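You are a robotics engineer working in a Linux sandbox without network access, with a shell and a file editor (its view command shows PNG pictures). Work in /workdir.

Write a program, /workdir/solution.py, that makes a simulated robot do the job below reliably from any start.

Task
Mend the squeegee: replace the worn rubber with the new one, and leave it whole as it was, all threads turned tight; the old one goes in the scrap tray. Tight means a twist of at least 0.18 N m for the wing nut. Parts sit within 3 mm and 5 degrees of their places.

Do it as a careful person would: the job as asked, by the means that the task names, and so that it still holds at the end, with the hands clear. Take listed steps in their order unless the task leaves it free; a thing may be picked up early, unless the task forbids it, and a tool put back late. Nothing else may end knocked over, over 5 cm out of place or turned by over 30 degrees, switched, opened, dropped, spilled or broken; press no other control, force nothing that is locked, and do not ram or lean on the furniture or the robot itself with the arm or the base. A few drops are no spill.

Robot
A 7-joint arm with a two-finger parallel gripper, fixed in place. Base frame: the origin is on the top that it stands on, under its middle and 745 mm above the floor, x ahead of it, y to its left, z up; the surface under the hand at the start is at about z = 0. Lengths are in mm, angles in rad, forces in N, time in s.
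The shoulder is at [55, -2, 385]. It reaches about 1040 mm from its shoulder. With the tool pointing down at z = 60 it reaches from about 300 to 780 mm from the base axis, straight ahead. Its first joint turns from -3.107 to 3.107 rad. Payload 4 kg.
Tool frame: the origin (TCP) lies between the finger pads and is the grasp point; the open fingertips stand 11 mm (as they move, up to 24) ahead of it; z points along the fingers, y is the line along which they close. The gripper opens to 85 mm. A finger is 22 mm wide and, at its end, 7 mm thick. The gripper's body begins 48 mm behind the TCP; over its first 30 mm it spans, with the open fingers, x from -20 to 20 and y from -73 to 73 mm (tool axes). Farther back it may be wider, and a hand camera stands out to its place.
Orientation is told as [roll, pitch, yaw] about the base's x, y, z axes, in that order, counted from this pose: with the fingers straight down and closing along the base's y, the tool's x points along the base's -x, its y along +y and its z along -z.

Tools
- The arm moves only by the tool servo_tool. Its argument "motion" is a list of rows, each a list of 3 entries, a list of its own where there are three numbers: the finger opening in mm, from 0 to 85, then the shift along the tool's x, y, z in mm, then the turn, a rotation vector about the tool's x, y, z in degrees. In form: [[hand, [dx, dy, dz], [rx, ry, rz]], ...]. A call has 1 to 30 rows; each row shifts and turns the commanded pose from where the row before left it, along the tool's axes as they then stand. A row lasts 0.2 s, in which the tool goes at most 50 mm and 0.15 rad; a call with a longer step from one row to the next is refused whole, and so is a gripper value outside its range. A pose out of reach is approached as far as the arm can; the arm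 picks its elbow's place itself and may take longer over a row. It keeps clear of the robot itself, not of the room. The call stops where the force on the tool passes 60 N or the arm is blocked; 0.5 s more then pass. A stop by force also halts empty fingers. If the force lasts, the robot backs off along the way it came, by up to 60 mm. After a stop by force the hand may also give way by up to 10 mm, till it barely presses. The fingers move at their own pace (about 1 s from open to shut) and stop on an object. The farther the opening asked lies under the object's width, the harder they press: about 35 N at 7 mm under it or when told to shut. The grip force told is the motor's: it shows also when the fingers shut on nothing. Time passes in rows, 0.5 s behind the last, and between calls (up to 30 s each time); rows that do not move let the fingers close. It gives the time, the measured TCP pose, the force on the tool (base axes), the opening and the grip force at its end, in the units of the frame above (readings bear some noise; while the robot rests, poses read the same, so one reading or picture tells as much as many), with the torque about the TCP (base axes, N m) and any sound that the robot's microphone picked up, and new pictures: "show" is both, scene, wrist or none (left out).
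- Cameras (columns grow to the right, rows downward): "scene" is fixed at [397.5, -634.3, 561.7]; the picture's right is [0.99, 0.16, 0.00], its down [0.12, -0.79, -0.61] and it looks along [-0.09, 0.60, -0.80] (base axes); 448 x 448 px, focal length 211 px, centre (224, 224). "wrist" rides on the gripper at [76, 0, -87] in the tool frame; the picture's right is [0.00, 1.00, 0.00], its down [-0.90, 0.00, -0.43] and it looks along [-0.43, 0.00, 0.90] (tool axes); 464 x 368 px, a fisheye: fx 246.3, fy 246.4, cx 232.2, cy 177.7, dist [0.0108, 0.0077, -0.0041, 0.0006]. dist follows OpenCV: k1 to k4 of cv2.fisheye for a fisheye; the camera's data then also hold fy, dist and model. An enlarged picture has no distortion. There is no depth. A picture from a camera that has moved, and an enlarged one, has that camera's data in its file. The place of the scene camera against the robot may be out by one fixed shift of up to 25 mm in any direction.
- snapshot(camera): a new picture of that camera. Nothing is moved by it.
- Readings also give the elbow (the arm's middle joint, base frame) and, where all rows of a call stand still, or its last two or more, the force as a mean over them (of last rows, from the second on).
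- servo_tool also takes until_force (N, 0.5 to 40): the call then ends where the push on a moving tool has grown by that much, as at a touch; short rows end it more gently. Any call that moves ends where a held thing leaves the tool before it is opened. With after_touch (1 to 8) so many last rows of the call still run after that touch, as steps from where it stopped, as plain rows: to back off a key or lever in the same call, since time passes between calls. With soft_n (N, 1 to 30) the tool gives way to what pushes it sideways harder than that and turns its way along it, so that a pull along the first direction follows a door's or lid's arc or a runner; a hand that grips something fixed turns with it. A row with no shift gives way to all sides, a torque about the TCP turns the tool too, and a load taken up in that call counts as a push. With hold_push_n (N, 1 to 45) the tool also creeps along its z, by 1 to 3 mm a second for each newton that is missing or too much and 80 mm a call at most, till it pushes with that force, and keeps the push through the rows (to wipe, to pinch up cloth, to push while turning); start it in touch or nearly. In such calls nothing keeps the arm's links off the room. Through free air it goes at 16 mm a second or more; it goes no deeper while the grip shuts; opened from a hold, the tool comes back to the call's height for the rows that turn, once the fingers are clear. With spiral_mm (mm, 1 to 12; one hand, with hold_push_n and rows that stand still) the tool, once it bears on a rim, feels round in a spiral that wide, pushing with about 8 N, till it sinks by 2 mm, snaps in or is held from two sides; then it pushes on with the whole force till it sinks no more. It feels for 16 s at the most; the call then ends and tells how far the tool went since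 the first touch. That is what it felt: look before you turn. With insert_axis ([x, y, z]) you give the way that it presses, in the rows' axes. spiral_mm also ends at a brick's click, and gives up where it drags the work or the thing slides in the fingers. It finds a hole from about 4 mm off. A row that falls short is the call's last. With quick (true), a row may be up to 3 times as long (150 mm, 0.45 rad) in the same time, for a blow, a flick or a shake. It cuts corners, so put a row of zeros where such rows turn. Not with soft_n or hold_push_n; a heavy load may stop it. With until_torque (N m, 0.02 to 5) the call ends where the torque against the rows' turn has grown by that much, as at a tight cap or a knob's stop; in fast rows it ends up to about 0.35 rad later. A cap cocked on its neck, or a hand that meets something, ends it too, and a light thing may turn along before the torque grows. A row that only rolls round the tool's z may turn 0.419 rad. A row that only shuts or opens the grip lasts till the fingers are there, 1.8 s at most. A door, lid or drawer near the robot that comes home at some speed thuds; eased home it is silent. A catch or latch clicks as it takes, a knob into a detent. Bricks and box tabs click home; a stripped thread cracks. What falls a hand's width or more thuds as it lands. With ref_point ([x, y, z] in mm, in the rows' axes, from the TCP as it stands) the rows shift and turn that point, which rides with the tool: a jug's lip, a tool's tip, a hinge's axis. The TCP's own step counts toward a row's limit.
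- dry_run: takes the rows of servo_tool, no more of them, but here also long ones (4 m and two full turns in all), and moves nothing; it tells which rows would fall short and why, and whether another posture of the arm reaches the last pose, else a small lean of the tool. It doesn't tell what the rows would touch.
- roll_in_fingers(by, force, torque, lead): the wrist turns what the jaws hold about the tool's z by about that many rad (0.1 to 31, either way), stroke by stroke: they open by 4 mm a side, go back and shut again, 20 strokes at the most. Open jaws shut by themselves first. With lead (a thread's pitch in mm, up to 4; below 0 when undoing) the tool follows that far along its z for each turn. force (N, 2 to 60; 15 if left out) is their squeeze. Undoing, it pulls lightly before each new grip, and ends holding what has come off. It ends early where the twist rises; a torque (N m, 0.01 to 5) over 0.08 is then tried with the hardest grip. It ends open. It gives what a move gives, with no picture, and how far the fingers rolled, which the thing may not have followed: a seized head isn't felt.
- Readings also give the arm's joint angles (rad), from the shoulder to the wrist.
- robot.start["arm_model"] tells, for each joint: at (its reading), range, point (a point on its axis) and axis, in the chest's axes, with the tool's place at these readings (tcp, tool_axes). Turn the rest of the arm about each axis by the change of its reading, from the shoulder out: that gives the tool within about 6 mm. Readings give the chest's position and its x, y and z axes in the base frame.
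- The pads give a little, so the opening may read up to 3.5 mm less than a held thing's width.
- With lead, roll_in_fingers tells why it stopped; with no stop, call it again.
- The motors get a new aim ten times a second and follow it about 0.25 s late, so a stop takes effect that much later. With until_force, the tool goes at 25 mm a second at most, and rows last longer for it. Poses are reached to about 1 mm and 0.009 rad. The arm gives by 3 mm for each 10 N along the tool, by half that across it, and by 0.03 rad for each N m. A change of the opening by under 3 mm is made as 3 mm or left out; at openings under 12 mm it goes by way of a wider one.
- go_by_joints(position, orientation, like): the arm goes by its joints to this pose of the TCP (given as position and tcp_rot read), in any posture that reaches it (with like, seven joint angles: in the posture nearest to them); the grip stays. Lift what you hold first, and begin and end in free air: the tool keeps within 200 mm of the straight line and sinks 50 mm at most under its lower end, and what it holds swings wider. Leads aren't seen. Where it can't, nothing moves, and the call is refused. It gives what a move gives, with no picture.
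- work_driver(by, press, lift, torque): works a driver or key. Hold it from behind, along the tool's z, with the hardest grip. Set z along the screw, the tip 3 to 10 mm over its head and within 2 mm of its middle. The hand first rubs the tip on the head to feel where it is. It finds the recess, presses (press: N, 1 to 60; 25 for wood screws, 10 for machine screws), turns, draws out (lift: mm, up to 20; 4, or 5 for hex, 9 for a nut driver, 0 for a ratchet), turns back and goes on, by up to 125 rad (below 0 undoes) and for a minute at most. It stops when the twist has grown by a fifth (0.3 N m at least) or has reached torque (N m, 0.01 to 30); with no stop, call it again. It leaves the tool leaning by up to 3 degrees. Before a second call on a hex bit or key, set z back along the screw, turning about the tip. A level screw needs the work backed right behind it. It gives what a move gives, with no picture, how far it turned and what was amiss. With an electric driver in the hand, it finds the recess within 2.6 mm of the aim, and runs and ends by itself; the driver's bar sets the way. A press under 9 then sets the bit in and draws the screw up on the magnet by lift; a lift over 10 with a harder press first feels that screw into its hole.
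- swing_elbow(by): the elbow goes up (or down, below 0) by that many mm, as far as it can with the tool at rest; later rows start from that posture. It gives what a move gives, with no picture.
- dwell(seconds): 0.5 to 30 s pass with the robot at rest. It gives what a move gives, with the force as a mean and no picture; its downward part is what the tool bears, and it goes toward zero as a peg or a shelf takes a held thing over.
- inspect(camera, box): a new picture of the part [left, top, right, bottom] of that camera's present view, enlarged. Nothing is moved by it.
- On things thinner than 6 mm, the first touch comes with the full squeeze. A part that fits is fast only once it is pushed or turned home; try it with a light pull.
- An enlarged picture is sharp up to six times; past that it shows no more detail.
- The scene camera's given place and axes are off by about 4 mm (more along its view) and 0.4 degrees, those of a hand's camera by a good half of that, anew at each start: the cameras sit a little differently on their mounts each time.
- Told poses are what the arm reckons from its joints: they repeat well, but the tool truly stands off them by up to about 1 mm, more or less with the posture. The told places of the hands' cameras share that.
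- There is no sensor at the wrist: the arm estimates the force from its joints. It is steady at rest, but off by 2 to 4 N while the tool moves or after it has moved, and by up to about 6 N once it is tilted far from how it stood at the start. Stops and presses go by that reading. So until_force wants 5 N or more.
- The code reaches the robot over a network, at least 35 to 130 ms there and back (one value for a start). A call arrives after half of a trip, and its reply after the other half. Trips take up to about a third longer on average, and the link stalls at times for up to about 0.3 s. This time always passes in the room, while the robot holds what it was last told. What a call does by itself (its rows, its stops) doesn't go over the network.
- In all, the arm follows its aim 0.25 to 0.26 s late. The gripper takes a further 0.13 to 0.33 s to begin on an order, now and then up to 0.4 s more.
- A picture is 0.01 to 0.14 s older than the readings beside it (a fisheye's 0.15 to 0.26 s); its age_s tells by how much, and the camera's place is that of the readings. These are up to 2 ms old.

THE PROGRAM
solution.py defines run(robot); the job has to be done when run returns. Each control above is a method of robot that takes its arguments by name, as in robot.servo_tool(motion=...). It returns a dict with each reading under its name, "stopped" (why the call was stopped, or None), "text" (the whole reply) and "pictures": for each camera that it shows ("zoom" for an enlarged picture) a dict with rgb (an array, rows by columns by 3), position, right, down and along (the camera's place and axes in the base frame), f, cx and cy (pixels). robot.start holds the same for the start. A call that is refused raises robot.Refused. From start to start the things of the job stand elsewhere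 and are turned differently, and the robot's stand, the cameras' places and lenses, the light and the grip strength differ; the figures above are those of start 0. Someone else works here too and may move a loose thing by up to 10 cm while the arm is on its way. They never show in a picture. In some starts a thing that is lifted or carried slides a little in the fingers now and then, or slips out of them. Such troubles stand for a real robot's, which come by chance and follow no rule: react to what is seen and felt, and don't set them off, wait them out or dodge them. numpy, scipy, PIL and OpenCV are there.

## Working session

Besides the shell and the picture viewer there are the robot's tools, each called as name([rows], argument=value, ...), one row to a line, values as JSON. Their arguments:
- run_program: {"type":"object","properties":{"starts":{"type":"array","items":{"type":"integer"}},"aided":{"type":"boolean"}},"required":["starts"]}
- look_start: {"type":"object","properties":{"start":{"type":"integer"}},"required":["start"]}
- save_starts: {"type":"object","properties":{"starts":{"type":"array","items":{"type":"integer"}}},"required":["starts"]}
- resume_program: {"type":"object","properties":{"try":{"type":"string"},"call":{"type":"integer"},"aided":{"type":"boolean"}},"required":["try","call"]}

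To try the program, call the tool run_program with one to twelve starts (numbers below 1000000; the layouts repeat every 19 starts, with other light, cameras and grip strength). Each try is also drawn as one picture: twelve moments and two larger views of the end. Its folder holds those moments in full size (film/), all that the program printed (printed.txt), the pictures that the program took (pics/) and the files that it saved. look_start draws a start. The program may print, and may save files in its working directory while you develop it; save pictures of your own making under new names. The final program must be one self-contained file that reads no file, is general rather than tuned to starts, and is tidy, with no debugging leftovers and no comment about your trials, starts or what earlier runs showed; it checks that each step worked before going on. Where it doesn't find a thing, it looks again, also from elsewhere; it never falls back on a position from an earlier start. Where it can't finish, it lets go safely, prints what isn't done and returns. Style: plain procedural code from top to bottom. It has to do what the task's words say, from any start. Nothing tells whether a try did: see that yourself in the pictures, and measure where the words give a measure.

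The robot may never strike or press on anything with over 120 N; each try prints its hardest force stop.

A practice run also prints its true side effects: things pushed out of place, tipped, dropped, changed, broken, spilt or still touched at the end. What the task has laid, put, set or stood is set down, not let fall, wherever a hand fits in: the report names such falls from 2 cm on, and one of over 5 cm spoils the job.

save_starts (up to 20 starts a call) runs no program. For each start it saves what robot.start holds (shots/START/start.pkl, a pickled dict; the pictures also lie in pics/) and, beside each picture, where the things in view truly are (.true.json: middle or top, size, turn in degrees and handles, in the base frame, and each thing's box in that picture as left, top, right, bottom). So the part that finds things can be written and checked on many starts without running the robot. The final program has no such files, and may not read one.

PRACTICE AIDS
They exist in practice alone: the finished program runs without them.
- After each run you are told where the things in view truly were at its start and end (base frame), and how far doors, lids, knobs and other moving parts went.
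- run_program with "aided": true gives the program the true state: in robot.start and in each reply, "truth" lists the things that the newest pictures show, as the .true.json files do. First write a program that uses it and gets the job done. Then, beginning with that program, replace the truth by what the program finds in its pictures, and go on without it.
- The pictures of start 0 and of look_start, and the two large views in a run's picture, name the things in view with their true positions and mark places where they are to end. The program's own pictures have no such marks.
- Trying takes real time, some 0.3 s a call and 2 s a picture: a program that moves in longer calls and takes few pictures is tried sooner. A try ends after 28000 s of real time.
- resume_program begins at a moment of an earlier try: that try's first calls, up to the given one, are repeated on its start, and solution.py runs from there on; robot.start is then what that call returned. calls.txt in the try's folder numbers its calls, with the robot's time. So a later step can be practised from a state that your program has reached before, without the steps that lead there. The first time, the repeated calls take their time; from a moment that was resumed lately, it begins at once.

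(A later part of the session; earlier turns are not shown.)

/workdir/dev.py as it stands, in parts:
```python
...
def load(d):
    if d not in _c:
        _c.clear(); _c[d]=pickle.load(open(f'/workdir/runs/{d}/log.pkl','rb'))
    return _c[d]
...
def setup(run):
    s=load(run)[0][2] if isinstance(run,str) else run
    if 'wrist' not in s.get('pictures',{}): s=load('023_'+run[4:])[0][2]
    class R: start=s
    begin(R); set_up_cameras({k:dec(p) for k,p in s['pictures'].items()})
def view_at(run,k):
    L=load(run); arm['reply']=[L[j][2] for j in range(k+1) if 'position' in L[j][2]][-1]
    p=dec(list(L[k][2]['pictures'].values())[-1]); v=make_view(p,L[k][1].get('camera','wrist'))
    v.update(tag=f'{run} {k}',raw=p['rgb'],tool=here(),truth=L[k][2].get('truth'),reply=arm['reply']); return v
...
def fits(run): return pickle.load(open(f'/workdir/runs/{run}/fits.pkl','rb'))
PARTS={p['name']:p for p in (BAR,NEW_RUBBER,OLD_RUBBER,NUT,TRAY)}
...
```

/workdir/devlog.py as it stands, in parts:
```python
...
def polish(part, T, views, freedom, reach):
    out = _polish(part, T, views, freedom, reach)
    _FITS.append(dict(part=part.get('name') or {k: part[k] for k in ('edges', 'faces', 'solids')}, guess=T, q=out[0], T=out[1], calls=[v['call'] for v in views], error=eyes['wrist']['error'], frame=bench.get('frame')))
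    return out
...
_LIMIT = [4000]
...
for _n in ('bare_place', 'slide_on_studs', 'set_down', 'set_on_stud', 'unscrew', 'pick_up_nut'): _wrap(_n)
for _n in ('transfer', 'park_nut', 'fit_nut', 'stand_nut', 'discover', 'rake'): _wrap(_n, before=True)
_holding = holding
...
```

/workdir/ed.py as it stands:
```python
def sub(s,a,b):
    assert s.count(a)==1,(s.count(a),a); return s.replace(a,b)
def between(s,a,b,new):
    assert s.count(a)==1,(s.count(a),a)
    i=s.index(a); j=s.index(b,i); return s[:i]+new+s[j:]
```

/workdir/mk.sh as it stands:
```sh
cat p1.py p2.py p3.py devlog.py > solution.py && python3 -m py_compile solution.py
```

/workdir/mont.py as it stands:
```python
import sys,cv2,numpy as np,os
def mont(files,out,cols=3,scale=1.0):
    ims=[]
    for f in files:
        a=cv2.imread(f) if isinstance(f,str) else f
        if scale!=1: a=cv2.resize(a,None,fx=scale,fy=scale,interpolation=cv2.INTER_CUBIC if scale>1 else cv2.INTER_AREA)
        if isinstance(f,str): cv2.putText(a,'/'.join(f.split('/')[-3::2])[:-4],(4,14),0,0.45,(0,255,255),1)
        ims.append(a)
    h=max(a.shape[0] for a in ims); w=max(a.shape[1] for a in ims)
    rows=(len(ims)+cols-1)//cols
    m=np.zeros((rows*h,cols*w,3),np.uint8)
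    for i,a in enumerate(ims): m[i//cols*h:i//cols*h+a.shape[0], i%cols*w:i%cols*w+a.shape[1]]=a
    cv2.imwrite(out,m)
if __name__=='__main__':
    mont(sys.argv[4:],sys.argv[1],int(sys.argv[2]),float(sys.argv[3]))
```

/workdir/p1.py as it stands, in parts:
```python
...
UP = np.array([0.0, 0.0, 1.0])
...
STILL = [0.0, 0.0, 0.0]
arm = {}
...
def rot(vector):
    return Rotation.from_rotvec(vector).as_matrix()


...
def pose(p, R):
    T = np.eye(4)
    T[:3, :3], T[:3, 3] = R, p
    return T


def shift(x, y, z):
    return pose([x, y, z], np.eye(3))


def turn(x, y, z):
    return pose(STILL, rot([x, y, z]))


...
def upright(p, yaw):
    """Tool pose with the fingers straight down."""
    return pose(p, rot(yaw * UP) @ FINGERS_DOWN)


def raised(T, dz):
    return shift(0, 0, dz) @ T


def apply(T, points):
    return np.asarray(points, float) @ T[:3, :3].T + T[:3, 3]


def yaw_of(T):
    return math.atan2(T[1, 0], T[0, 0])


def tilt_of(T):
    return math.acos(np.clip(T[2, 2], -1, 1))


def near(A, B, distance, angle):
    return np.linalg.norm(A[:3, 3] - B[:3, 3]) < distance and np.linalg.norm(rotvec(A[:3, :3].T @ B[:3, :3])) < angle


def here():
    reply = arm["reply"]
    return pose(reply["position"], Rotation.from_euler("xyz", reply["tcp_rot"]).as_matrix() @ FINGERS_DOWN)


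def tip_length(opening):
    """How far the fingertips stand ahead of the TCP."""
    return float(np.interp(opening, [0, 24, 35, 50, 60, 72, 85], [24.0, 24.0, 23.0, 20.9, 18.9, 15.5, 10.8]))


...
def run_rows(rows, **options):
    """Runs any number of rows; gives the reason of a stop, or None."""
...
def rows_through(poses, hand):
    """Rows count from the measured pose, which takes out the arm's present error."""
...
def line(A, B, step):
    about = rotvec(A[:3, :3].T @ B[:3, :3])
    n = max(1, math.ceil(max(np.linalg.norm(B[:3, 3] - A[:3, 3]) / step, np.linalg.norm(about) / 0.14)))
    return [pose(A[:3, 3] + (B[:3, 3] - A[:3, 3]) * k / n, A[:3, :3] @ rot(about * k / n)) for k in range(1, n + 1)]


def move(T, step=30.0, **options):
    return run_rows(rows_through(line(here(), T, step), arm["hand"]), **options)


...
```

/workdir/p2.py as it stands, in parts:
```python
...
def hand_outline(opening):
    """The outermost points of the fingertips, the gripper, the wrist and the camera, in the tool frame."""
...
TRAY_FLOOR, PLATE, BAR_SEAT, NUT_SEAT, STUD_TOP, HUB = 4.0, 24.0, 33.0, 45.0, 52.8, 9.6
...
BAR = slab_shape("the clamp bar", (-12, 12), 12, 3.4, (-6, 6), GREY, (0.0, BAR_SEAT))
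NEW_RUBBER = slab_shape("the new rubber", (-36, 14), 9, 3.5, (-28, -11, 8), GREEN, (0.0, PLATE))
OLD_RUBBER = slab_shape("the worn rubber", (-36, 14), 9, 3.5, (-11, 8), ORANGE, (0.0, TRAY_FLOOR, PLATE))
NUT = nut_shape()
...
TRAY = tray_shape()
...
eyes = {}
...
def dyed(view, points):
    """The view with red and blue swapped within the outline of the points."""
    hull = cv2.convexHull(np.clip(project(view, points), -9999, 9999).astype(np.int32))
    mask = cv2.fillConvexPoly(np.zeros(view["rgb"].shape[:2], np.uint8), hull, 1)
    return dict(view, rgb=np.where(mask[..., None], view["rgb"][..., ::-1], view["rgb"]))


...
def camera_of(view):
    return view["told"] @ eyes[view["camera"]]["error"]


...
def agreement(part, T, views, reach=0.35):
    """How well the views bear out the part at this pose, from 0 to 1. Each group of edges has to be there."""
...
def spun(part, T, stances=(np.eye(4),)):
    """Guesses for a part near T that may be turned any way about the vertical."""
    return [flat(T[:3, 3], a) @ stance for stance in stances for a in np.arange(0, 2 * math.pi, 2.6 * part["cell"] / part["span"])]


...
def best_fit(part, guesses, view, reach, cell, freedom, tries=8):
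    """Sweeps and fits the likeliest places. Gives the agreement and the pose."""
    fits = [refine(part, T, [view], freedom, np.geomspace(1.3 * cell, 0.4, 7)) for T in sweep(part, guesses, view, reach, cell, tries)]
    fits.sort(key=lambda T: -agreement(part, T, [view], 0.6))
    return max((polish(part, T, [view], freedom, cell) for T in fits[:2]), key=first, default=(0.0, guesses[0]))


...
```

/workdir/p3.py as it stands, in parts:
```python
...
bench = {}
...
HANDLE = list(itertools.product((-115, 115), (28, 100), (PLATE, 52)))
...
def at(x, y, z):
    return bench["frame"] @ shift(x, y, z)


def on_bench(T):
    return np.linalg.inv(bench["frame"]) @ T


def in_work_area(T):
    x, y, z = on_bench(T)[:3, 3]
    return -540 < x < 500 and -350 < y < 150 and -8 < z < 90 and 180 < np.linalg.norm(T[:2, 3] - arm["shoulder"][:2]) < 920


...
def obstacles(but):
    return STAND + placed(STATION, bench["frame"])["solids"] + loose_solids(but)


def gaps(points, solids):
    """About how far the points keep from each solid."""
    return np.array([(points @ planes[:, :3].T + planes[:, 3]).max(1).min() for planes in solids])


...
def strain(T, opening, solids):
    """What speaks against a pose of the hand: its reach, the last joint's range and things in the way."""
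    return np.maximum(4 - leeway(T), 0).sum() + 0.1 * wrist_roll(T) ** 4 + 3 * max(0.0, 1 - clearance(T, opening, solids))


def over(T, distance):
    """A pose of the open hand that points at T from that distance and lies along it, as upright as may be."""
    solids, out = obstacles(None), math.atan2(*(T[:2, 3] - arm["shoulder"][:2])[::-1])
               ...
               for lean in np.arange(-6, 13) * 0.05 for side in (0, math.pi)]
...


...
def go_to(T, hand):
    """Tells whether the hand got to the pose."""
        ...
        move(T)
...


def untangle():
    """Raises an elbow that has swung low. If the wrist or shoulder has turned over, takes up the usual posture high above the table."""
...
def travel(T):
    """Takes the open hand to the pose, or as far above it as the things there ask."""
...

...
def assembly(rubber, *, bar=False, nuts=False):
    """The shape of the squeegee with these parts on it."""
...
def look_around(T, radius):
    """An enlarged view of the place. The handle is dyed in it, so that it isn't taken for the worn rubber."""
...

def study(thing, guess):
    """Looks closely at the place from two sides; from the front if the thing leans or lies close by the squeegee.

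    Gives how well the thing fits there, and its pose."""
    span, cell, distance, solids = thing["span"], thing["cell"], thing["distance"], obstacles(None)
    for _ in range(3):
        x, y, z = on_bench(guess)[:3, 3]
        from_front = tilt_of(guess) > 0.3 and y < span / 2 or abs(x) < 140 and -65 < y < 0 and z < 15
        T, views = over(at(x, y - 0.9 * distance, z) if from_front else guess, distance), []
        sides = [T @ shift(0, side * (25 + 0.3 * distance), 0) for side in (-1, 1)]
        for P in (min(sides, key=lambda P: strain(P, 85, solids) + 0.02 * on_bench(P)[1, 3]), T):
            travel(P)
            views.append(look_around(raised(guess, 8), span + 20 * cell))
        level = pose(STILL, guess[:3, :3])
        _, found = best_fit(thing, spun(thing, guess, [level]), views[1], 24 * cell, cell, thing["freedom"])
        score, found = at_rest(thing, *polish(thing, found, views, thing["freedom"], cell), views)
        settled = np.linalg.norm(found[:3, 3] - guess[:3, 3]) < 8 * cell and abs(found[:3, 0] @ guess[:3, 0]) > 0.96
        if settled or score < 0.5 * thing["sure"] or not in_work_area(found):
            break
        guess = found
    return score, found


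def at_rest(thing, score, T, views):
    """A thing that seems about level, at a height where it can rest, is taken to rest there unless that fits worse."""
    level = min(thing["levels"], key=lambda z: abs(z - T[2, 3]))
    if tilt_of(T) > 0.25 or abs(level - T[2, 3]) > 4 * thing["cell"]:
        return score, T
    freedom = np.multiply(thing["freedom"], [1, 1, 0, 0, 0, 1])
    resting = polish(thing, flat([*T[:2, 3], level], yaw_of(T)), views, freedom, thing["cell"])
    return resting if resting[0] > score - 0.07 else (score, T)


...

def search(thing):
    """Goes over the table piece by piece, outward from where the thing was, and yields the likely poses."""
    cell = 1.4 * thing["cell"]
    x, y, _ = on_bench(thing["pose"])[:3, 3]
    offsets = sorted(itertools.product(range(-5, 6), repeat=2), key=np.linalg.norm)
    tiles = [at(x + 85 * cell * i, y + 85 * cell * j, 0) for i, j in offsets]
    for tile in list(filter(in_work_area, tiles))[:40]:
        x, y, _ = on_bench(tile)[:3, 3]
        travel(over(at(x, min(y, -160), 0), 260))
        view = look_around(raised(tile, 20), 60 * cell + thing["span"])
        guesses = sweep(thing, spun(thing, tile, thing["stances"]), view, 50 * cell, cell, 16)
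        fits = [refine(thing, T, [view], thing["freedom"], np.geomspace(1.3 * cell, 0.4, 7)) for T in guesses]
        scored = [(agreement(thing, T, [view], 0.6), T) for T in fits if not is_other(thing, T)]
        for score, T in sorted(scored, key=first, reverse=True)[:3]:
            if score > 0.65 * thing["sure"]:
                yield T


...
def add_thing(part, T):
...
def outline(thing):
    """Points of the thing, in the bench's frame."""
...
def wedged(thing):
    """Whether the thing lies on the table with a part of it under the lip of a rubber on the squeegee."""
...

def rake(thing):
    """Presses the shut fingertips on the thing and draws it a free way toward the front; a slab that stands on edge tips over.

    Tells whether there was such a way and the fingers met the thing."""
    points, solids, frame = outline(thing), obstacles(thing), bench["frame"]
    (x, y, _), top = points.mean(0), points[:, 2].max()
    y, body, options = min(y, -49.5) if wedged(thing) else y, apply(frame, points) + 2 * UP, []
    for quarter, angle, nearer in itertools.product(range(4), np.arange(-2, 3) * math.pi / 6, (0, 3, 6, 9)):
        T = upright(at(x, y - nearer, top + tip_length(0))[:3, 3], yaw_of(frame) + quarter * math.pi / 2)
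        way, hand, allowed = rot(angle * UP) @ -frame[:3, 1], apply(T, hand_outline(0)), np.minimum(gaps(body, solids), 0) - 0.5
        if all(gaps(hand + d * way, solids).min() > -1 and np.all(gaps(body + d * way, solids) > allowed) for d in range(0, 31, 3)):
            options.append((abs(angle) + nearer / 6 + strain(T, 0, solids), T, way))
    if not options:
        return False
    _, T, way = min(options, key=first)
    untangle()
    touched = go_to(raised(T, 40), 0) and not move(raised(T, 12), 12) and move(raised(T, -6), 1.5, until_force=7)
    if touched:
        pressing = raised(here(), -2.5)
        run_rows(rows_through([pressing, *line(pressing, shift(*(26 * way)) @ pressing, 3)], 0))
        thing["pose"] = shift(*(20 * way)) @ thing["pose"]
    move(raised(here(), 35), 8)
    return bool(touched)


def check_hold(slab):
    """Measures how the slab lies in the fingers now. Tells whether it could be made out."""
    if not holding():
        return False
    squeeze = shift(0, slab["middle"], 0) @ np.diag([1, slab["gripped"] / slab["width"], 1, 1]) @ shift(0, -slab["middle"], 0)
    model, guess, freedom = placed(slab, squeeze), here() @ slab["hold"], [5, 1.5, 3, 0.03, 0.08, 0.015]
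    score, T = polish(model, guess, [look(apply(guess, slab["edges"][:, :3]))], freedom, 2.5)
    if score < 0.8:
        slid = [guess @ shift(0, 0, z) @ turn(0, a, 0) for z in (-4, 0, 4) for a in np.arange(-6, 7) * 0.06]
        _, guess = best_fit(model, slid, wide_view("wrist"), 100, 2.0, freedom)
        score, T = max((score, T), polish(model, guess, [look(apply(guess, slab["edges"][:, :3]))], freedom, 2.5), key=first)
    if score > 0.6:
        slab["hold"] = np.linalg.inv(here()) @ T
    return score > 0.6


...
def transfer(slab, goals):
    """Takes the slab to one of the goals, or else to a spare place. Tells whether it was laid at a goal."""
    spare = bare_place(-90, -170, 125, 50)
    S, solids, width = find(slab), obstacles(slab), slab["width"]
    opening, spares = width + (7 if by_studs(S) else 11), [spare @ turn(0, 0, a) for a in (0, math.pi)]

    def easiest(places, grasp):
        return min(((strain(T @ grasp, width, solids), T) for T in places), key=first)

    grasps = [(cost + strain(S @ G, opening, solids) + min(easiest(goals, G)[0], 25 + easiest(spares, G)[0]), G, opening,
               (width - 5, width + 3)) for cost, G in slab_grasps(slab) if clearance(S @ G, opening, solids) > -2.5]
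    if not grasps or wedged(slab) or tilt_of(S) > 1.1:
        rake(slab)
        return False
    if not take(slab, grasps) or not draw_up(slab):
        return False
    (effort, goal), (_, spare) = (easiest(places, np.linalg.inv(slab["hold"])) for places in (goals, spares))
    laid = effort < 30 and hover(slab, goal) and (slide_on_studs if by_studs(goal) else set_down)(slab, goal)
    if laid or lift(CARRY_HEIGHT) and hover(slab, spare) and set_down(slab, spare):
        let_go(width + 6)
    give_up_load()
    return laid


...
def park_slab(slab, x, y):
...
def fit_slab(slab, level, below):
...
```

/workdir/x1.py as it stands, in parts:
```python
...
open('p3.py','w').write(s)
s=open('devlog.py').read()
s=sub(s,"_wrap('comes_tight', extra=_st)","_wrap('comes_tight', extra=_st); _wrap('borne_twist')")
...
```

View /workdir/tmp/a.png

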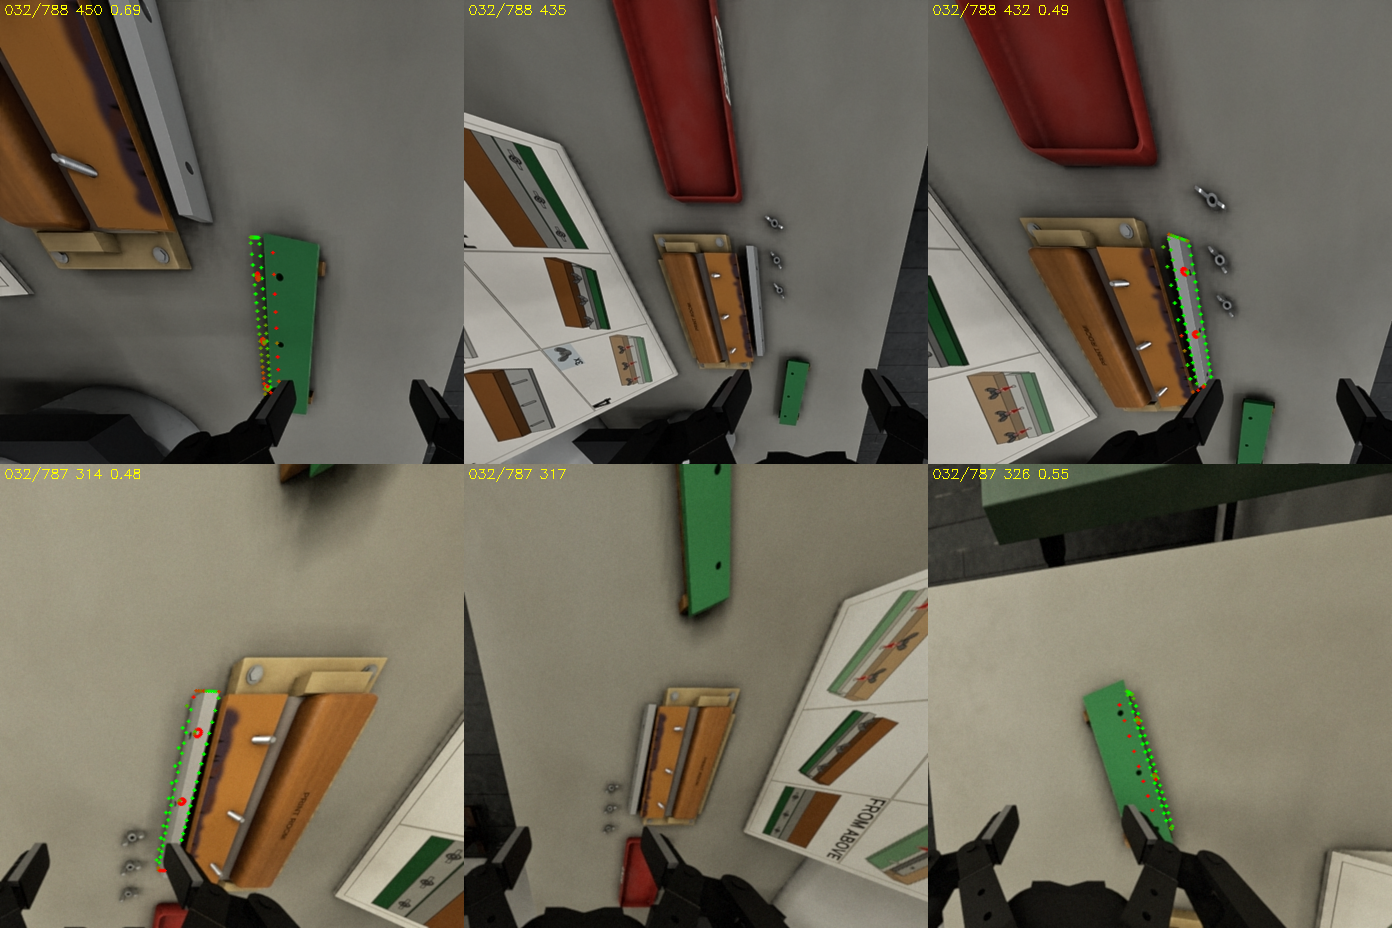

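```bash
cd /workdir && cat t37.py; echo ------; cat t34.py; ls runs | sed 's/_start.*//' | uniq -c | tr '\n' ' '
```

```text
import glob,re,numpy as np
bins=np.arange(0.44,0.99,0.04); print('      ',bins.round(2))
for name in ('clamp bar','new rubber','worn rubber'):
    T=[];F=[];U=[]
    for d in sorted(glob.glob('/workdir/runs/0[123]*/notes.txt')):
        run=d.split('/')[3]
        if int(run[:3])<13: continue
        for m in re.finditer(r'^(\d+) \d+ +study the '+name+r' = \((\S+) <(\S+) (\S+) (\S+) y\S+ t(\S+)>\) (?:err \[(\S+), (\S+), (\S+)\] yaw (\S+) tilt (\S+))?',open(d).read(),re.M):
            q=float(m[2]); item=(q,run[1:3]+run[-3:],int(m[1]),[round(float(x)) for x in m.groups()[2:6]],m[11])
            if m[7] is None: U.append(item); continue
            e=np.linalg.norm([float(x) for x in m.groups()[6:9]]); tt=float(m[11] if m[11]!='None' else 0); t=min(abs(float(m[6])-tt),abs(180-float(m[6])-tt))
            (T if e<8 and t<15 else F).append(item+(round(e),))
    print(name); print(' true ',np.histogram([t[0] for t in T],bins)[0]); print(' false',np.histogram([t[0] for t in F],bins)[0]); print(' unaid',np.histogram([t[0] for t in U],bins)[0])
    print(' low true',[t[:4] for t in sorted(T) if t[0]>0.44][:6]); seen=set(); o=[]
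    for t in sorted(F,reverse=True):
        k=(t[1],t[3][0]//40,t[3][1]//40)
        if k not in seen and 0.75>t[0]>0.53: seen.add(k); o.append(t)
    print(' high false',o[:8])
------
import glob,re,numpy as np
T=[];F=[];U=[]
for d in sorted(glob.glob('/workdir/runs/0[12]*/notes.txt')):
    run=d.split('/')[3]
    if int(run[:3])<15: continue
    for m in re.finditer(r'^(\d+) \d+ +study a wing nut = \((\S+) <(\S+) (\S+) (\S+) y\S+ t(\S+)>\) (?:err \[(\S+), (\S+), (\S+)\] yaw (\S+) tilt (\S+))?',open(d).read(),re.M):
        q=float(m[2]); item=(q,run[1:3]+run[-3:],int(m[1]),[round(float(x)) for x in m.groups()[2:6]],m[11])
        if m[7] is None: U.append(item); continue
        e=np.linalg.norm([float(x) for x in m.groups()[6:9]]); t=abs(float(m[6])-float(m[11] if m[11]!='None' else 0))
        (T if e<6 and t<15 else F).append(item+(round(e),))
bins=np.arange(0.4,0.95,0.04)
print(bins.round(2)); print('true',np.histogram([t[0] for t in T],bins)[0]); print('false',np.histogram([t[0] for t in F],bins)[0]); print('unaided',np.histogram([t[0] for t in U],bins)[0])
print('low true'); [print(t) for t in sorted(T)[:14]]
print('high false'); seen=set()
for t in sorted(F,reverse=True):
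    k=(t[1],t[3][0]//15,t[3][1]//15)
    if k not in seen and t[0]>0.5: seen.add(k); print(t)
print('unaided low'); [print(t) for t in sorted(U) if 0.45<t[0]<0.66]
      1 002       1 003       1 004       6 005       8 006       6 007      12 008       6 009       1 010      12 011      12 012      12 013      12 014      12 015      12 016      12 017       4 018       4 019       6 020      10 021      12 022       6 023       1 024       1 025       6 026       8 027       1 028       1 029       1 030       1 031       4 032 
```

```bash
cd /workdir && cat > t38.py <<'EOF'
exec(open('/workdir/dev.py').read())
import glob,re
def regroup(part):
    e=part['edges'].copy(); h=e[:,7]==2
    e[h&(np.abs(e[:,3])>0.8),7]=0
    return dict(part,edges=e)
out=[]
for d in sorted(glob.glob('/workdir/runs/0[23]*/notes.txt')):
    run=d.split('/')[3]
    if int(run[:3]) not in (20,21,22,23,26,27,32): continue
    try: setup(run); Fs=fits(run)
    except Exception as e: print(run,e); continue
    for m in re.finditer(r'^(\d+) \d+ +study (the \w+ \w+) = \((\S+) <(\S+) (\S+) (\S+) y\S+ t(\S+)>\) (?:err \[(\S+), (\S+), (\S+)\] yaw (\S+) tilt (\S+))?',open(d).read(),re.M):
        k,name,q=int(m[1]),m[2],float(m[3])
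        if name=='the scrap tray' or q<0.45: continue
        c=[f for f in Fs if f['part']==name and max(f['calls'])==k and len(f['calls'])==2 and abs(f['q']-q)<0.006]
        if not c: continue
        f=c[-1]; eyes['wrist']['error']=f['error']; bench['frame']=f['frame']
        vs=[dyed(view_at(run,j),apply(f['frame'],HANDLE)) for j in f['calls']]
        a=agreement(PARTS[name],f['T'],vs); b=agreement(regroup(PARTS[name]),f['T'],vs)
        cosines=[(camera_of(v)[:3,3]-f['T'][:3,3])@f['T'][:3,2]/np.linalg.norm(camera_of(v)[:3,3]-f['T'][:3,3]) for v in vs]
        if m[8] is None: kind='?'
        else:
            e=np.linalg.norm([float(x) for x in m.groups()[7:10]]); tt=float(m[12] if m[12]!='None' else 0); t=min(abs(float(m[7])-tt),abs(180-float(m[7])-tt))
            kind='T' if e<8 and t<15 else 'F'
        out.append((name,kind,q,a,b,run,k,[round(float(x)) for x in m.groups()[3:7]],max(cosines)))
pickle.dump(out,open('/workdir/tmp/t38.pkl','wb'))
bins=np.arange(0.32,0.99,0.04); print('        ',bins)
for name in ('the clamp bar','the new rubber','the worn rubber'):
    print(name)
    for kind in 'TF?':
        for i,l in ((3,'old'),(4,'new')): print(' ',kind,l,np.histogram([max(o[i],0.32) for o in out if o[0]==name and o[1]==kind],bins)[0])
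EOF
time python3 t38.py
```

```text
         [0.32 0.36 0.4  0.44 0.48 0.52 0.56 0.6  0.64 0.68 0.72 0.76 0.8  0.84 0.88 0.92 0.96]
the clamp bar
  T old [ 0  0  0  0  0  0  0  0  0  5 18 34 15 13 61 49]
  T new [ 0  0  0  0  0  0  0  0  1  9 24 35  4  9 47 64]
  F old [0 0 0 2 3 3 2 9 4 2 0 0 0 1 4 0]
  F new [0 2 1 1 3 1 8 7 2 0 0 0 0 1 4 0]
  ? old [0 0 0 0 0 0 0 0 0 0 0 0 0 0 0 0]
  ? new [0 0 0 0 0 0 0 0 0 0 0 0 0 0 0 0]
the new rubber
  T old [ 0  0  0  0  0  0  0  5 17  7  0  0  0  4 26 53]
  T new [ 0  0  0  0  0  0  5 16  7  1  0  0  0  4 22 53]
  F old [ 0  0  0  0  0  0  0  1  1  0  0  6 10  0  0  1]
  F new [ 0  0  0  0  0  0  0  2  0  0  0  3 13  0  0  1]
  ? old [0 0 0 0 0 0 0 0 0 0 0 0 0 0 0 0]
  ? new [0 0 0 0 0 0 0 0 0 0 0 0 0 0 0 0]
the worn rubber
  T old [ 0  0  0  0  0  0  0  0 12 20  4  0  0  4  5 23]
  T new [ 0  0  0  0  0  0  2 11 19  4  0  0  0  4  5 22]
  F old [0 0 0 1 0 0 0 0 1 0 0 2 2 0 0 5]
  F new [0 0 1 0 0 0 0 0 1 0 0 2 1 1 0 5]
  ? old [0 0 0 0 0 0 0 0 0 0 0 0 0 0 0 0]
  ? new [0 0 0 0 0 0 0 0 0 0 0 0 0 0 0 0]
real	0m21.784s
user	0m18.984s
sys	0m1.736s
```

```bash
cd /workdir && python3 - <<'EOF'
import pickle,numpy as np
o=pickle.load(open('tmp/t38.pkl','rb'))
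print('true low cos'); 
for x in sorted([x for x in o if x[1]=='T'],key=lambda x:x[8])[:14]: print(x[0],x[2],x[5],x[6],x[7],round(x[8],2))
print('false'); 
for x in sorted([x for x in o if x[1]=='F' and x[2]>0.52 and x[0]=='the clamp bar'],key=lambda x:x[8]): print(x[0],x[2],x[5],x[6],x[7],round(x[8],2))
EOF
```

```text
true low cos
the clamp bar 0.88 032_start793 513 [8, -53, 13, 93] 0.58
the clamp bar 0.87 032_start793 525 [8, -53, 12, 93] 0.58
the clamp bar 0.88 032_start793 491 [8, -53, 13, 93] 0.58
the clamp bar 0.89 032_start793 503 [8, -54, 13, 93] 0.58
the clamp bar 0.88 032_start793 481 [8, -52, 11, 93] 0.59
the new rubber 0.85 026_start762 52 [-170, 83, 5, 19] 0.73
the new rubber 0.92 027_start781 52 [-169, 86, 6, 19] 0.74
the new rubber 0.89 027_start781 439 [-169, 87, 6, 19] 0.75
the new rubber 0.91 020_start572 52 [-169, 85, 6, 19] 0.75
the clamp bar 0.85 023_start772 433 [-17, -50, 0, 0] 0.84
the clamp bar 0.85 023_start772 445 [-18, -50, 0, 0] 0.84
the clamp bar 0.92 032_start788 327 [6, -59, 0, 0] 0.84
the new rubber 0.94 021_start580 55 [-310, 43, 12, 6] 0.89
the new rubber 0.93 021_start580 374 [-311, 44, 12, 6] 0.89
false
the clamp bar 0.63 032_start788 578 [-222, -90, 5, 46] 0.32
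the clamp bar 0.69 032_start788 450 [-223, -94, 6, 45] 0.33
the clamp bar 0.68 032_start788 589 [-217, -96, 6, 43] 0.35
the clamp bar 0.62 032_start788 548 [-221, -90, 4, 43] 0.36
the clamp bar 0.61 032_start788 506 [-219, -95, 10, 42] 0.36
the clamp bar 0.64 032_start788 566 [-221, -89, 2, 43] 0.37
the clamp bar 0.61 032_start788 542 [-213, -93, 5, 43] 0.37
the clamp bar 0.65 032_start788 560 [-221, -89, 1, 43] 0.37
the clamp bar 0.61 032_start788 530 [-216, -92, 6, 42] 0.38
the clamp bar 0.65 032_start788 456 [-222, -94, 4, 42] 0.39
the clamp bar 0.54 032_start793 554 [16, -51, 30, 106] 0.39
the clamp bar 0.64 032_start788 468 [-213, -98, 8, 41] 0.4
the clamp bar 0.59 032_start788 481 [-222, -95, 8, 40] 0.4
the clamp bar 0.64 032_start788 493 [-204, -97, 6, 40] 0.41
the clamp bar 0.61 032_start788 614 [-212, -92, 1, 39] 0.41
the clamp bar 0.64 032_start788 601 [-199, -99, 6, 40] 0.41
the clamp bar 0.62 032_start788 518 [-202, -94, 2, 39] 0.43
the clamp bar 0.58 032_start793 542 [12, -50, 28, 103] 0.44
the clamp bar 0.55 032_start787 326 [-332, 1, 7, 59] 0.5
the clamp bar 0.55 032_start787 332 [-338, 10, -7, 39] 0.73
the clamp bar 0.85 032_start790 422 [-6, -48, 0, 0] 0.84
the clamp bar 0.91 021_start579 570 [61, -52, 0, 0] 0.85
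the clamp bar 0.9 021_start579 564 [60, -52, 0, 0] 0.85
the clamp bar 0.9 032_start790 374 [26, -76, 0, 0] 0.94
the clamp bar 0.9 032_start793 563 [9, -70, 0, 0] 0.94
```

```bash
cd /workdir && python3 - <<'EOF'
from ed import *
s=open('p3.py').read()
s=between(s,'def study(thing, guess):','def at_rest(','''def grazed(thing, T, views):
    """Whether all views merely graze the thing's face, so that any long edge would match it."""
    rays = [camera_of(view)[:3, 3] - T[:3, 3] for view in views]
    return len(thing["faces"]) > 0 and all(ray @ T[:3, 2] < 0.48 * np.linalg.norm(ray) for ray in rays)


def study(thing, guess):
    """Looks closely at the place from two sides; from the front if the thing leans or lies close by the squeegee.

    Gives how well the thing fits there, and its pose."""
    span, cell, distance, solids = thing["span"], thing["cell"], thing["distance"], obstacles(None)
    for _ in range(3):
        x, y, z = on_bench(guess)[:3, 3]
        from_front = tilt_of(guess) > 0.3 and y < span / 2 or abs(x) < 140 and -65 < y < 0 and z < 15
        T, views = over(at(x, y - 0.9 * distance, z) if from_front else guess, distance), []
        sides = [T @ shift(0, side * (25 + 0.3 * distance), 0) for side in (-1, 1)]
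        for P in (min(sides, key=lambda P: strain(P, 85, solids) + 0.02 * on_bench(P)[1, 3]), T):
            travel(P)
            views.append(look_around(raised(guess, 8), span + 20 * cell))
        level = pose(STILL, guess[:3, :3])
        _, found = best_fit(thing, spun(thing, guess, [level]), views[1], 24 * cell, cell, thing["freedom"])
        score, found = at_rest(thing, *polish(thing, found, views, thing["freedom"], cell), views)
        settled = any(near(found @ turn(0, 0, a), guess, 8 * cell, 0.6) for a in (0, math.pi)) and abs(found[:3, 0] @ guess[:3, 0]) > 0.96
        if settled or score < 0.5 * thing["sure"] or not in_work_area(found):
            break
        guess = found
    return 0.0 if grazed(thing, found, views) else score, found


''')
s=sub(s,'''        settled = any(near(found @ turn(0, 0, a), guess, 8 * cell, 0.6) for a in (0, math.pi)) and abs(found[:3, 0] @ guess[:3, 0]) > 0.96
''','''        along, _, upward = np.diag(found[:3, :3].T @ guess[:3, :3])
        settled = np.linalg.norm(found[:3, 3] - guess[:3, 3]) < 8 * cell and abs(along) > 0.96 and upward > 0.8
''')
s=between(s,'def search(thing):','        view = look_around(raised(tile','''def search(thing):
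    """Goes over the table piece by piece, outward from where the thing was, and yields the likely poses.

    It looks from in front of the squeegee, and at the first piece also from farther off and from straight above."""
    cell = 1.4 * thing["cell"]
    x, y, _ = on_bench(thing["pose"])[:3, 3]
    pieces = [(x + 85 * cell * i, y + 85 * cell * j) for i, j in sorted(itertools.product(range(-5, 6), repeat=2), key=np.linalg.norm)]
    looks = [(x, y, min(y, -160)) for x, y in pieces if in_work_area(at(x, y, 0))][:40]
    looks[1:1] = [(x, y, from_y) for x, y, _ in looks[:1] for from_y in (max(y - 220, -350), y)]
    for x, y, from_y in looks:
        tile = at(x, y, 0)
        travel(over(at(x, from_y, 0), 260))
''')
s=between(s,'def rake(thing):','def check_hold(','''def free_stroke(T, way, solids):
    """Whether the shut hand has room to go that way from the pose."""
    return all(gaps(apply(T, hand_outline(0)) + part * way, solids).min() > -1 for part in np.linspace(0, 1.15, 12))


def rake(thing):
    """Presses the shut fingertips on the thing and draws it toward the front; a slab that stands on edge tips over.

    On the squeegee it needs a free way; on the table it may nudge others. Tells whether the fingers met the thing."""
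    points, solids, frame = outline(thing), obstacles(thing), bench["frame"]
    (x, y, _), top = points.mean(0), points[:, 2].max()
    y, body, options = min(y, -49.5) if wedged(thing) else y, apply(frame, points) + 2 * UP, []
    allowed = np.minimum(gaps(body, solids), 0) - 0.5
    for quarter, angle, nearer in itertools.product(range(4), np.arange(-2, 3) * math.pi / 6, (0, 3, 6, 9)):
        T = upright(at(x, y - nearer, top + tip_length(0))[:3, 3], yaw_of(frame) + quarter * math.pi / 2)
        way = rot(angle * UP) @ (-26 * frame[:3, 1])
        blocked = np.mean([np.any(gaps(body + part * way, solids) < allowed) for part in np.linspace(0, 1.15, 12)])
        if free_stroke(T, way, solids) and (not blocked or points[:, 2].min() < 14):
            options.append((2 * blocked + abs(angle) + nearer / 6 + strain(T, 0, solids), T, way))
    if not options:
        return False
    _, T, way = min(options, key=first)
    untangle()
    touched = go_to(raised(T, 40), 0) and not move(raised(T, 12), 12) and move(raised(T, -8), 1.5, until_force=7)
    if touched:
        pressing = raised(here(), -2.5)
        run_rows(rows_through([pressing, *line(pressing, shift(*way) @ pressing, 3)], 0))
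        thing["pose"] = shift(*(0.75 * way)) @ thing["pose"]
    move(raised(here(), 35), 8)
    return bool(touched)


def shove(slab):
    """Pushes aslant on an end of a slab that lies flat on the table, which swings that end toward the front. Tells whether it could."""
    S, solids, options = slab["pose"], obstacles(slab), []
    for end, across, quarter in itertools.product((-1, 1), (-0.2, 0, 0.2), range(4)):
        start = apply(S, [end * 126, slab["middle"] + across * slab["width"], 3 + tip_length(0)])
        T, way = upright(start, yaw_of(S) + quarter * math.pi / 2), -40 * end * S[:3, 0] - 28 * bench["frame"][:3, 1]
        if free_stroke(T, way, solids):
            options.append((strain(T, 0, solids) - on_bench(T)[1, 3] / 10, T, way))
    if not options:
        return False
    _, T, way = min(options, key=first)
    untangle()
    down = go_to(raised(T, 40), 0) and not move(T, 3, until_force=9)
    if down:
        move(shift(*way) @ T, 3, until_force=20)
        slab["pose"] = shift(*(0.5 * way)) @ S
        move(shift(*(-0.08 * way)) @ here())
    move(raised(here(), 45), 8)
    return down


''')
s=sub(s,'''        rake(slab)
        return False
''','''        sticks = slab["name"] != BAR["name"] and outline(slab)[:, 2].max() < 14
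        if not (sticks and shove(slab)):
            rake(slab)
        return False
''')
open('p3.py','w').write(s)
d=open('devlog.py').read()
d=sub(d,"'discover', 'rake')","'discover', 'rake', 'shove')")
open('devlog.py','w').write(d)
EOF
python3 t24.py 032/793 481 486; python3 t24.py 032/793 525 531
```

```text
481 inspect 
482 servo_tool 5 [0.0, [0.0, -0.0, 33.8], [-0.0, -0.0, -0.0]] {} [  8.5 -60.8  91.3] z [ 0. -0. -1.] y [ 0. -1.  0.] w 0.0 F [0.6, 0.9, 0.7]  
483 servo_tool 3 [0.0, [0.0, 0.1, 9.3], [0.0, -0.0, 0.1]] {} [  8.4 -62.   63.5] z [-0. -0. -1.] y [-0. -1.  0.] w 0.0 F [-0.1, 0.4, 0.8]  
484 servo_tool 13 [0.0, [0.0, -0.1, 1.4], [0.0, 0.0, -0.0]] {'until_force': 7} [  9.3 -60.8  47.4] z [-0. -0. -1.] y [-0. -1.  0.] w 0.0 F [-0.8, 0.5, 5.1]  
485 servo_tool 5 [0.0, [0.0, -0.0, -7.0], [-0.0, 0.0, -0.0]] {} [  9.  -60.9  80.8] z [ 0. -0. -1.] y [-0. -1.  0.] w 0.0 F [0.4, 0.8, -0.6]  
486 servo_tool 7 [85.0, [-0.1, 30.8, -0.0], [0.0, -0.0, -0.0]] {} [   8.8 -215.2  125.1] z [-0.    0.01 -1.  ] y [ 0.   -1.   -0.01] w 85.1 F [-0.1, 0.5, -0.2]  
525 inspect 
526 servo_tool 4 [0.0, [-0.0, -0.0, 38.4], [-0.0, 0.0, -0.0]] {} [  8.3 -61.4  88.5] z [ 0.01  0.   -1.  ] y [ 0. -1.  0.] w 0.0 F [0.1, 1.7, -0.6]  
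527 servo_tool 3 [0.0, [0.0, 0.3, 9.1], [-0.0, -0.1, 0.1]] {} [  7.8 -62.4  61.4] z [-0. -0. -1.] y [ 0. -1.  0.] w 0.0 F [0.8, 0.8, 1.3]  
528 servo_tool 13 [0.0, [0.1, -0.0, 1.4], [0.0, -0.0, 0.1]] {'until_force': 7} [  8.7 -62.6  47.7] z [-0.  0. -1.] y [-0.01 -1.    0.  ] w 0.0 F [0.4, 1.0, 1.4] stopped in row 13: the force on the tool 
529 servo_tool 10 [0.0, [0.0, 2.9, -0.0], [0.0, -0.0, -0.0]] {} [  8.9 -88.3  44.6] z [-0.  0. -1.] y [-0.01 -1.    0.  ] w 0.0 F [-0.2, 1.6, 0.9]  
530 servo_tool 5 [0.0, [0.0, -0.0, -7.0], [0.0, -0.0, -0.0]] {} [  8.3 -88.6  80.5] z [-0. -0. -1.] y [-0.01 -1.    0.  ] w 0.0 F [0.6, 0.6, -0.4]  
531 servo_tool 7 [85.0, [0.0, 29.4, 0.0], [0.0, 0.0, -0.1]] {} [   8.5 -236.   126.7] z [ 0.  0. -1.] y [-0. -1. -0.] w 85.1 F [1.0, 0.4, 0.5]  
```

```bash
cd /workdir && python3 - <<'EOF'
from ed import *
s=open('p3.py').read()
s=sub(s,'''        sticks = slab["name"] != BAR["name"] and outline(slab)[:, 2].max() < 14
        if not (sticks and shove(slab)):
            rake(slab)
''','''        clings = slab["is rubber"] and outline(slab)[:, 2].max() < 14
        if not (clings and shove(slab)):
            rake(slab)
''')
s=s.replace('slab["is rubber"]','"rubber" in slab["name"]')
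s=sub(s,'''    """Pushes aslant on an end of a slab that lies flat on the table, which swings that end toward the front. Tells whether it could."""''',
'''    """Rubber clings to the table too much to be raked. Pushes aslant on its end, which swings that end toward the front.

    Tells whether the fingers got there."""''')
open('p3.py','w').write(s)
EOF
cat > trial.py <<'EOF'
_LIMIT[0] = 9000
_RUN = '032_start%d' % _START
_L0 = _pickle.load(open(f'/workdir/runs/{_RUN}/log.pkl', 'rb')); _F0 = _pickle.load(open(f'/workdir/runs/{_RUN}/fits.pkl', 'rb'))
_begin0, _cams0 = begin, set_up_cameras
def run(robot):
    class R: start = _L0[0][2]
    _begin0(R); _cams0({k: dict(p, rgb=cv2.imdecode(p['rgb'], 1)) for k, p in R.start['pictures'].items()})
    arm.update(robot=robot, reply=robot.dwell(seconds=0.5), hand=85.0)
    k = max(i for i, c in enumerate(_L0) if c[2].get('clock', 1e9) <= robot.start['clock'] + 0.01)
    f = [f for f in _F0 if max(f['calls']) <= k][-1]
    eyes['wrist']['error'] = f['error']; bench.update(frame=f['frame'], things=[])
    def last(name, p=None): return [x['T'] for x in _F0 if x['part'] == name and max(x['calls']) <= k and x['q'] > 0.62 and (p is None or near(x['T'], at(*p), 25, 4))][-1]
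    add_thing(TRAY, last('the scrap tray'))
    for p in ((44, -105, 0), (100, -105, 0), (156, -105, 0)): add_thing(NUT, last('a wing nut', p))
    try:
        if _START == 793:
            add_thing(BAR, last('the clamp bar')); add_thing(OLD_RUBBER, last('the worn rubber'))
            new = add_thing(NEW_RUBBER, at(-1.4, -20.3, 33))
            fit_slab(new, PLATE, assembly(None))
        else:
            add_thing(OLD_RUBBER, at(0, 0, PLATE)); add_thing(NEW_RUBBER, last('the new rubber'))
            bar = add_thing(BAR, {787: at(-1.8, -36, 0) @ turn(0, 0, -0.05), 788: at(11, -35.1, 33) @ turn(0, 0, 0.07), 790: at(-17, -69, 0) @ turn(0, 0, -0.2)}[_START])
            park_slab(bar, 95, -175)
        print('TRY ok')
    except RuntimeError as e: print('TRY FAILED', e)
EOF
sh mk.sh; for s in 787 788 790 793; do wc -l runs/032_start$s/calls.txt; done; sed -n 298,304p runs/032_start787/calls.txt | cut -c1-150
```

```text
403 runs/032_start787/calls.txt
615 runs/032_start788/calls.txt
560 runs/032_start790/calls.txt
1071 runs/032_start793/calls.txt
298 627.0 s servo_tool
299 628.7 s servo_tool
300 630.1 s servo_tool
301 631.7 s servo_tool
302 632.9 s servo_tool
303 636.8 s servo_tool
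304 637.9 s dwell
```

resume_program(try="032_start787", call=302, aided=true)

```text
start 787: the program ran to its end; ended at 762 s after 86 calls; force stops 0; side effects: none; picture: runs/033_start787/film.png
truly, at the start (base frame, mm): new rubber middle [828.0, 259.0, 21.0], turned -160.0 degrees; clamp bar middle [490.0, 235.0, 39.0], turned 180.0 degrees; wing nut middle [565.0, 235.0, 54.0], turned 180.0 degrees; wing nut middle [490.0, 235.0, 54.0], turned 180.0 degrees; wing nut middle [415.0, 235.0, 54.0], turned 180.0 degrees; worn rubber middle [490.0, 246.0, 29.0], turned 180.0 degrees; scrap top [170.0, 235.0, 4.0], turned 180.0 degrees; leaflet middle [538.0, -99.0, 133.0], turned -176.0 degrees; squeegee handle middle [490.0, 199.0, 34.0], turned 180.0 degrees; wooden rest middle [828.0, 259.0, 8.0], turned -160.0 degrees
truly, at the end (base frame, mm): new rubber middle [828.0, 259.0, 21.0], turned -160.0 degrees; clamp bar middle [494.0, 320.0, 6.0], turned 179.0 degrees; wing nut middle [445.0, 345.0, 9.0], turned -44.0 degrees; wing nut middle [392.0, 346.0, 9.0], turned -43.0 degrees; wing nut middle [334.0, 341.0, 9.0], turned -60.0 degrees; worn rubber middle [491.0, 245.0, 29.0], turned 180.0 degrees; scrap top [170.0, 235.0, 4.0], turned 180.0 degrees; squeegee handle middle [491.0, 200.0, 34.0], turned 180.0 degrees; scrap tray middle [170.0, 235.0, 13.0], turned 180.0 degrees; wooden rest middle [828.0, 259.0, 8.0], turned -160.0 degrees; leaflet middle [538.0, -99.0, 133.0], turned -176.0 degrees
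TRY ok
```

resume_program(try="032_start788", call=408, aided=true)

```text
start 788: the program ran to its end; ended at 926 s after 136 calls; force stops 0; side effects: none; picture: runs/034_start788/film.png
truly, at the start (base frame, mm): new rubber middle [187.0, -309.0, 21.0], turned -10.0 degrees; clamp bar middle [410.0, -185.0, 39.0], turned 0.0 degrees; wing nut middle [335.0, -185.0, 54.0], turned 0.0 degrees; wing nut middle [410.0, -185.0, 54.0], turned 0.0 degrees; wing nut middle [485.0, -185.0, 54.0], turned 0.0 degrees; worn rubber middle [410.0, -196.0, 29.0], turned 0.0 degrees; scrap top [730.0, -185.0, 4.0], turned 0.0 degrees; leaflet middle [447.0, 101.0, 133.0], turned 4.0 degrees; squeegee handle middle [410.0, -150.0, 34.0], turned 0.0 degrees; scrap tray middle [730.0, -185.0, 13.0], turned 0.0 degrees
truly, at the end (base frame, mm): new rubber middle [187.0, -309.0, 21.0], turned -10.0 degrees; clamp bar middle [507.0, -359.0, 6.0], turned 0.0 degrees; wing nut middle [456.0, -292.0, 9.0], turned 27.0 degrees; wing nut middle [510.0, -290.0, 9.0], turned 30.0 degrees; wing nut middle [567.0, -290.0, 9.0], turned 60.0 degrees; worn rubber middle [410.0, -195.0, 29.0], turned 0.0 degrees; scrap top [730.0, -185.0, 4.0], turned 0.0 degrees; squeegee handle middle [410.0, -149.0, 34.0], turned 0.0 degrees; scrap tray middle [730.0, -185.0, 13.0], turned 0.0 degrees; wooden rest middle [187.0, -309.0, 8.0], turned -10.0 degrees
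Missed the clamp bar.
Lost hold of the clamp bar.
TRY ok
```

resume_program(try="032_start790", call=433, aided=true)

```text
start 790: the program ran to its end; ended at 814 s after 24 calls; force stops 0; side effects: none; picture: runs/035_start790/film.png
truly, at the start (base frame, mm): new rubber middle [386.0, 207.0, 5.0], turned 76.0 degrees; clamp bar middle [285.0, 360.0, 39.0], turned 90.0 degrees; wing nut middle [285.0, 285.0, 54.0], turned 90.0 degrees; wing nut middle [285.0, 360.0, 54.0], turned 90.0 degrees; wing nut middle [285.0, 435.0, 54.0], turned 90.0 degrees; worn rubber middle [296.0, 360.0, 29.0], turned 90.0 degrees; scrap top [285.0, 680.0, 4.0], turned 90.0 degrees; leaflet middle [-7.0, 455.0, 133.0], turned 70.0 degrees; squeegee handle middle [250.0, 360.0, 34.0], turned 90.0 degrees; scrap tray middle [285.0, 680.0, 13.0], turned 90.0 degrees
truly, at the end (base frame, mm): 
TRY ok
```

resume_program(try="032_start793", call=874, aided=true)

```text
start 793: the program ran to its end; ended at 1624 s after 133 calls; force stops 0; side effects: none; picture: runs/036_start793/film.png
truly, at the start (base frame, mm): new rubber middle [188.0, -353.0, 5.0], turned 2.0 degrees; clamp bar middle [410.0, -235.0, 39.0], turned 0.0 degrees; wing nut middle [335.0, -235.0, 54.0], turned 0.0 degrees; wing nut middle [410.0, -235.0, 54.0], turned 0.0 degrees; wing nut middle [485.0, -235.0, 54.0], turned 0.0 degrees; worn rubber middle [410.0, -246.0, 29.0], turned 0.0 degrees; scrap top [730.0, -235.0, 4.0], turned 0.0 degrees; wooden rest middle [90.0, -256.0, 8.0], turned 0.0 degrees; squeegee handle middle [410.0, -200.0, 34.0], turned 0.0 degrees
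truly, at the end (base frame, mm): 
Missed the new rubber.
TRY ok
```

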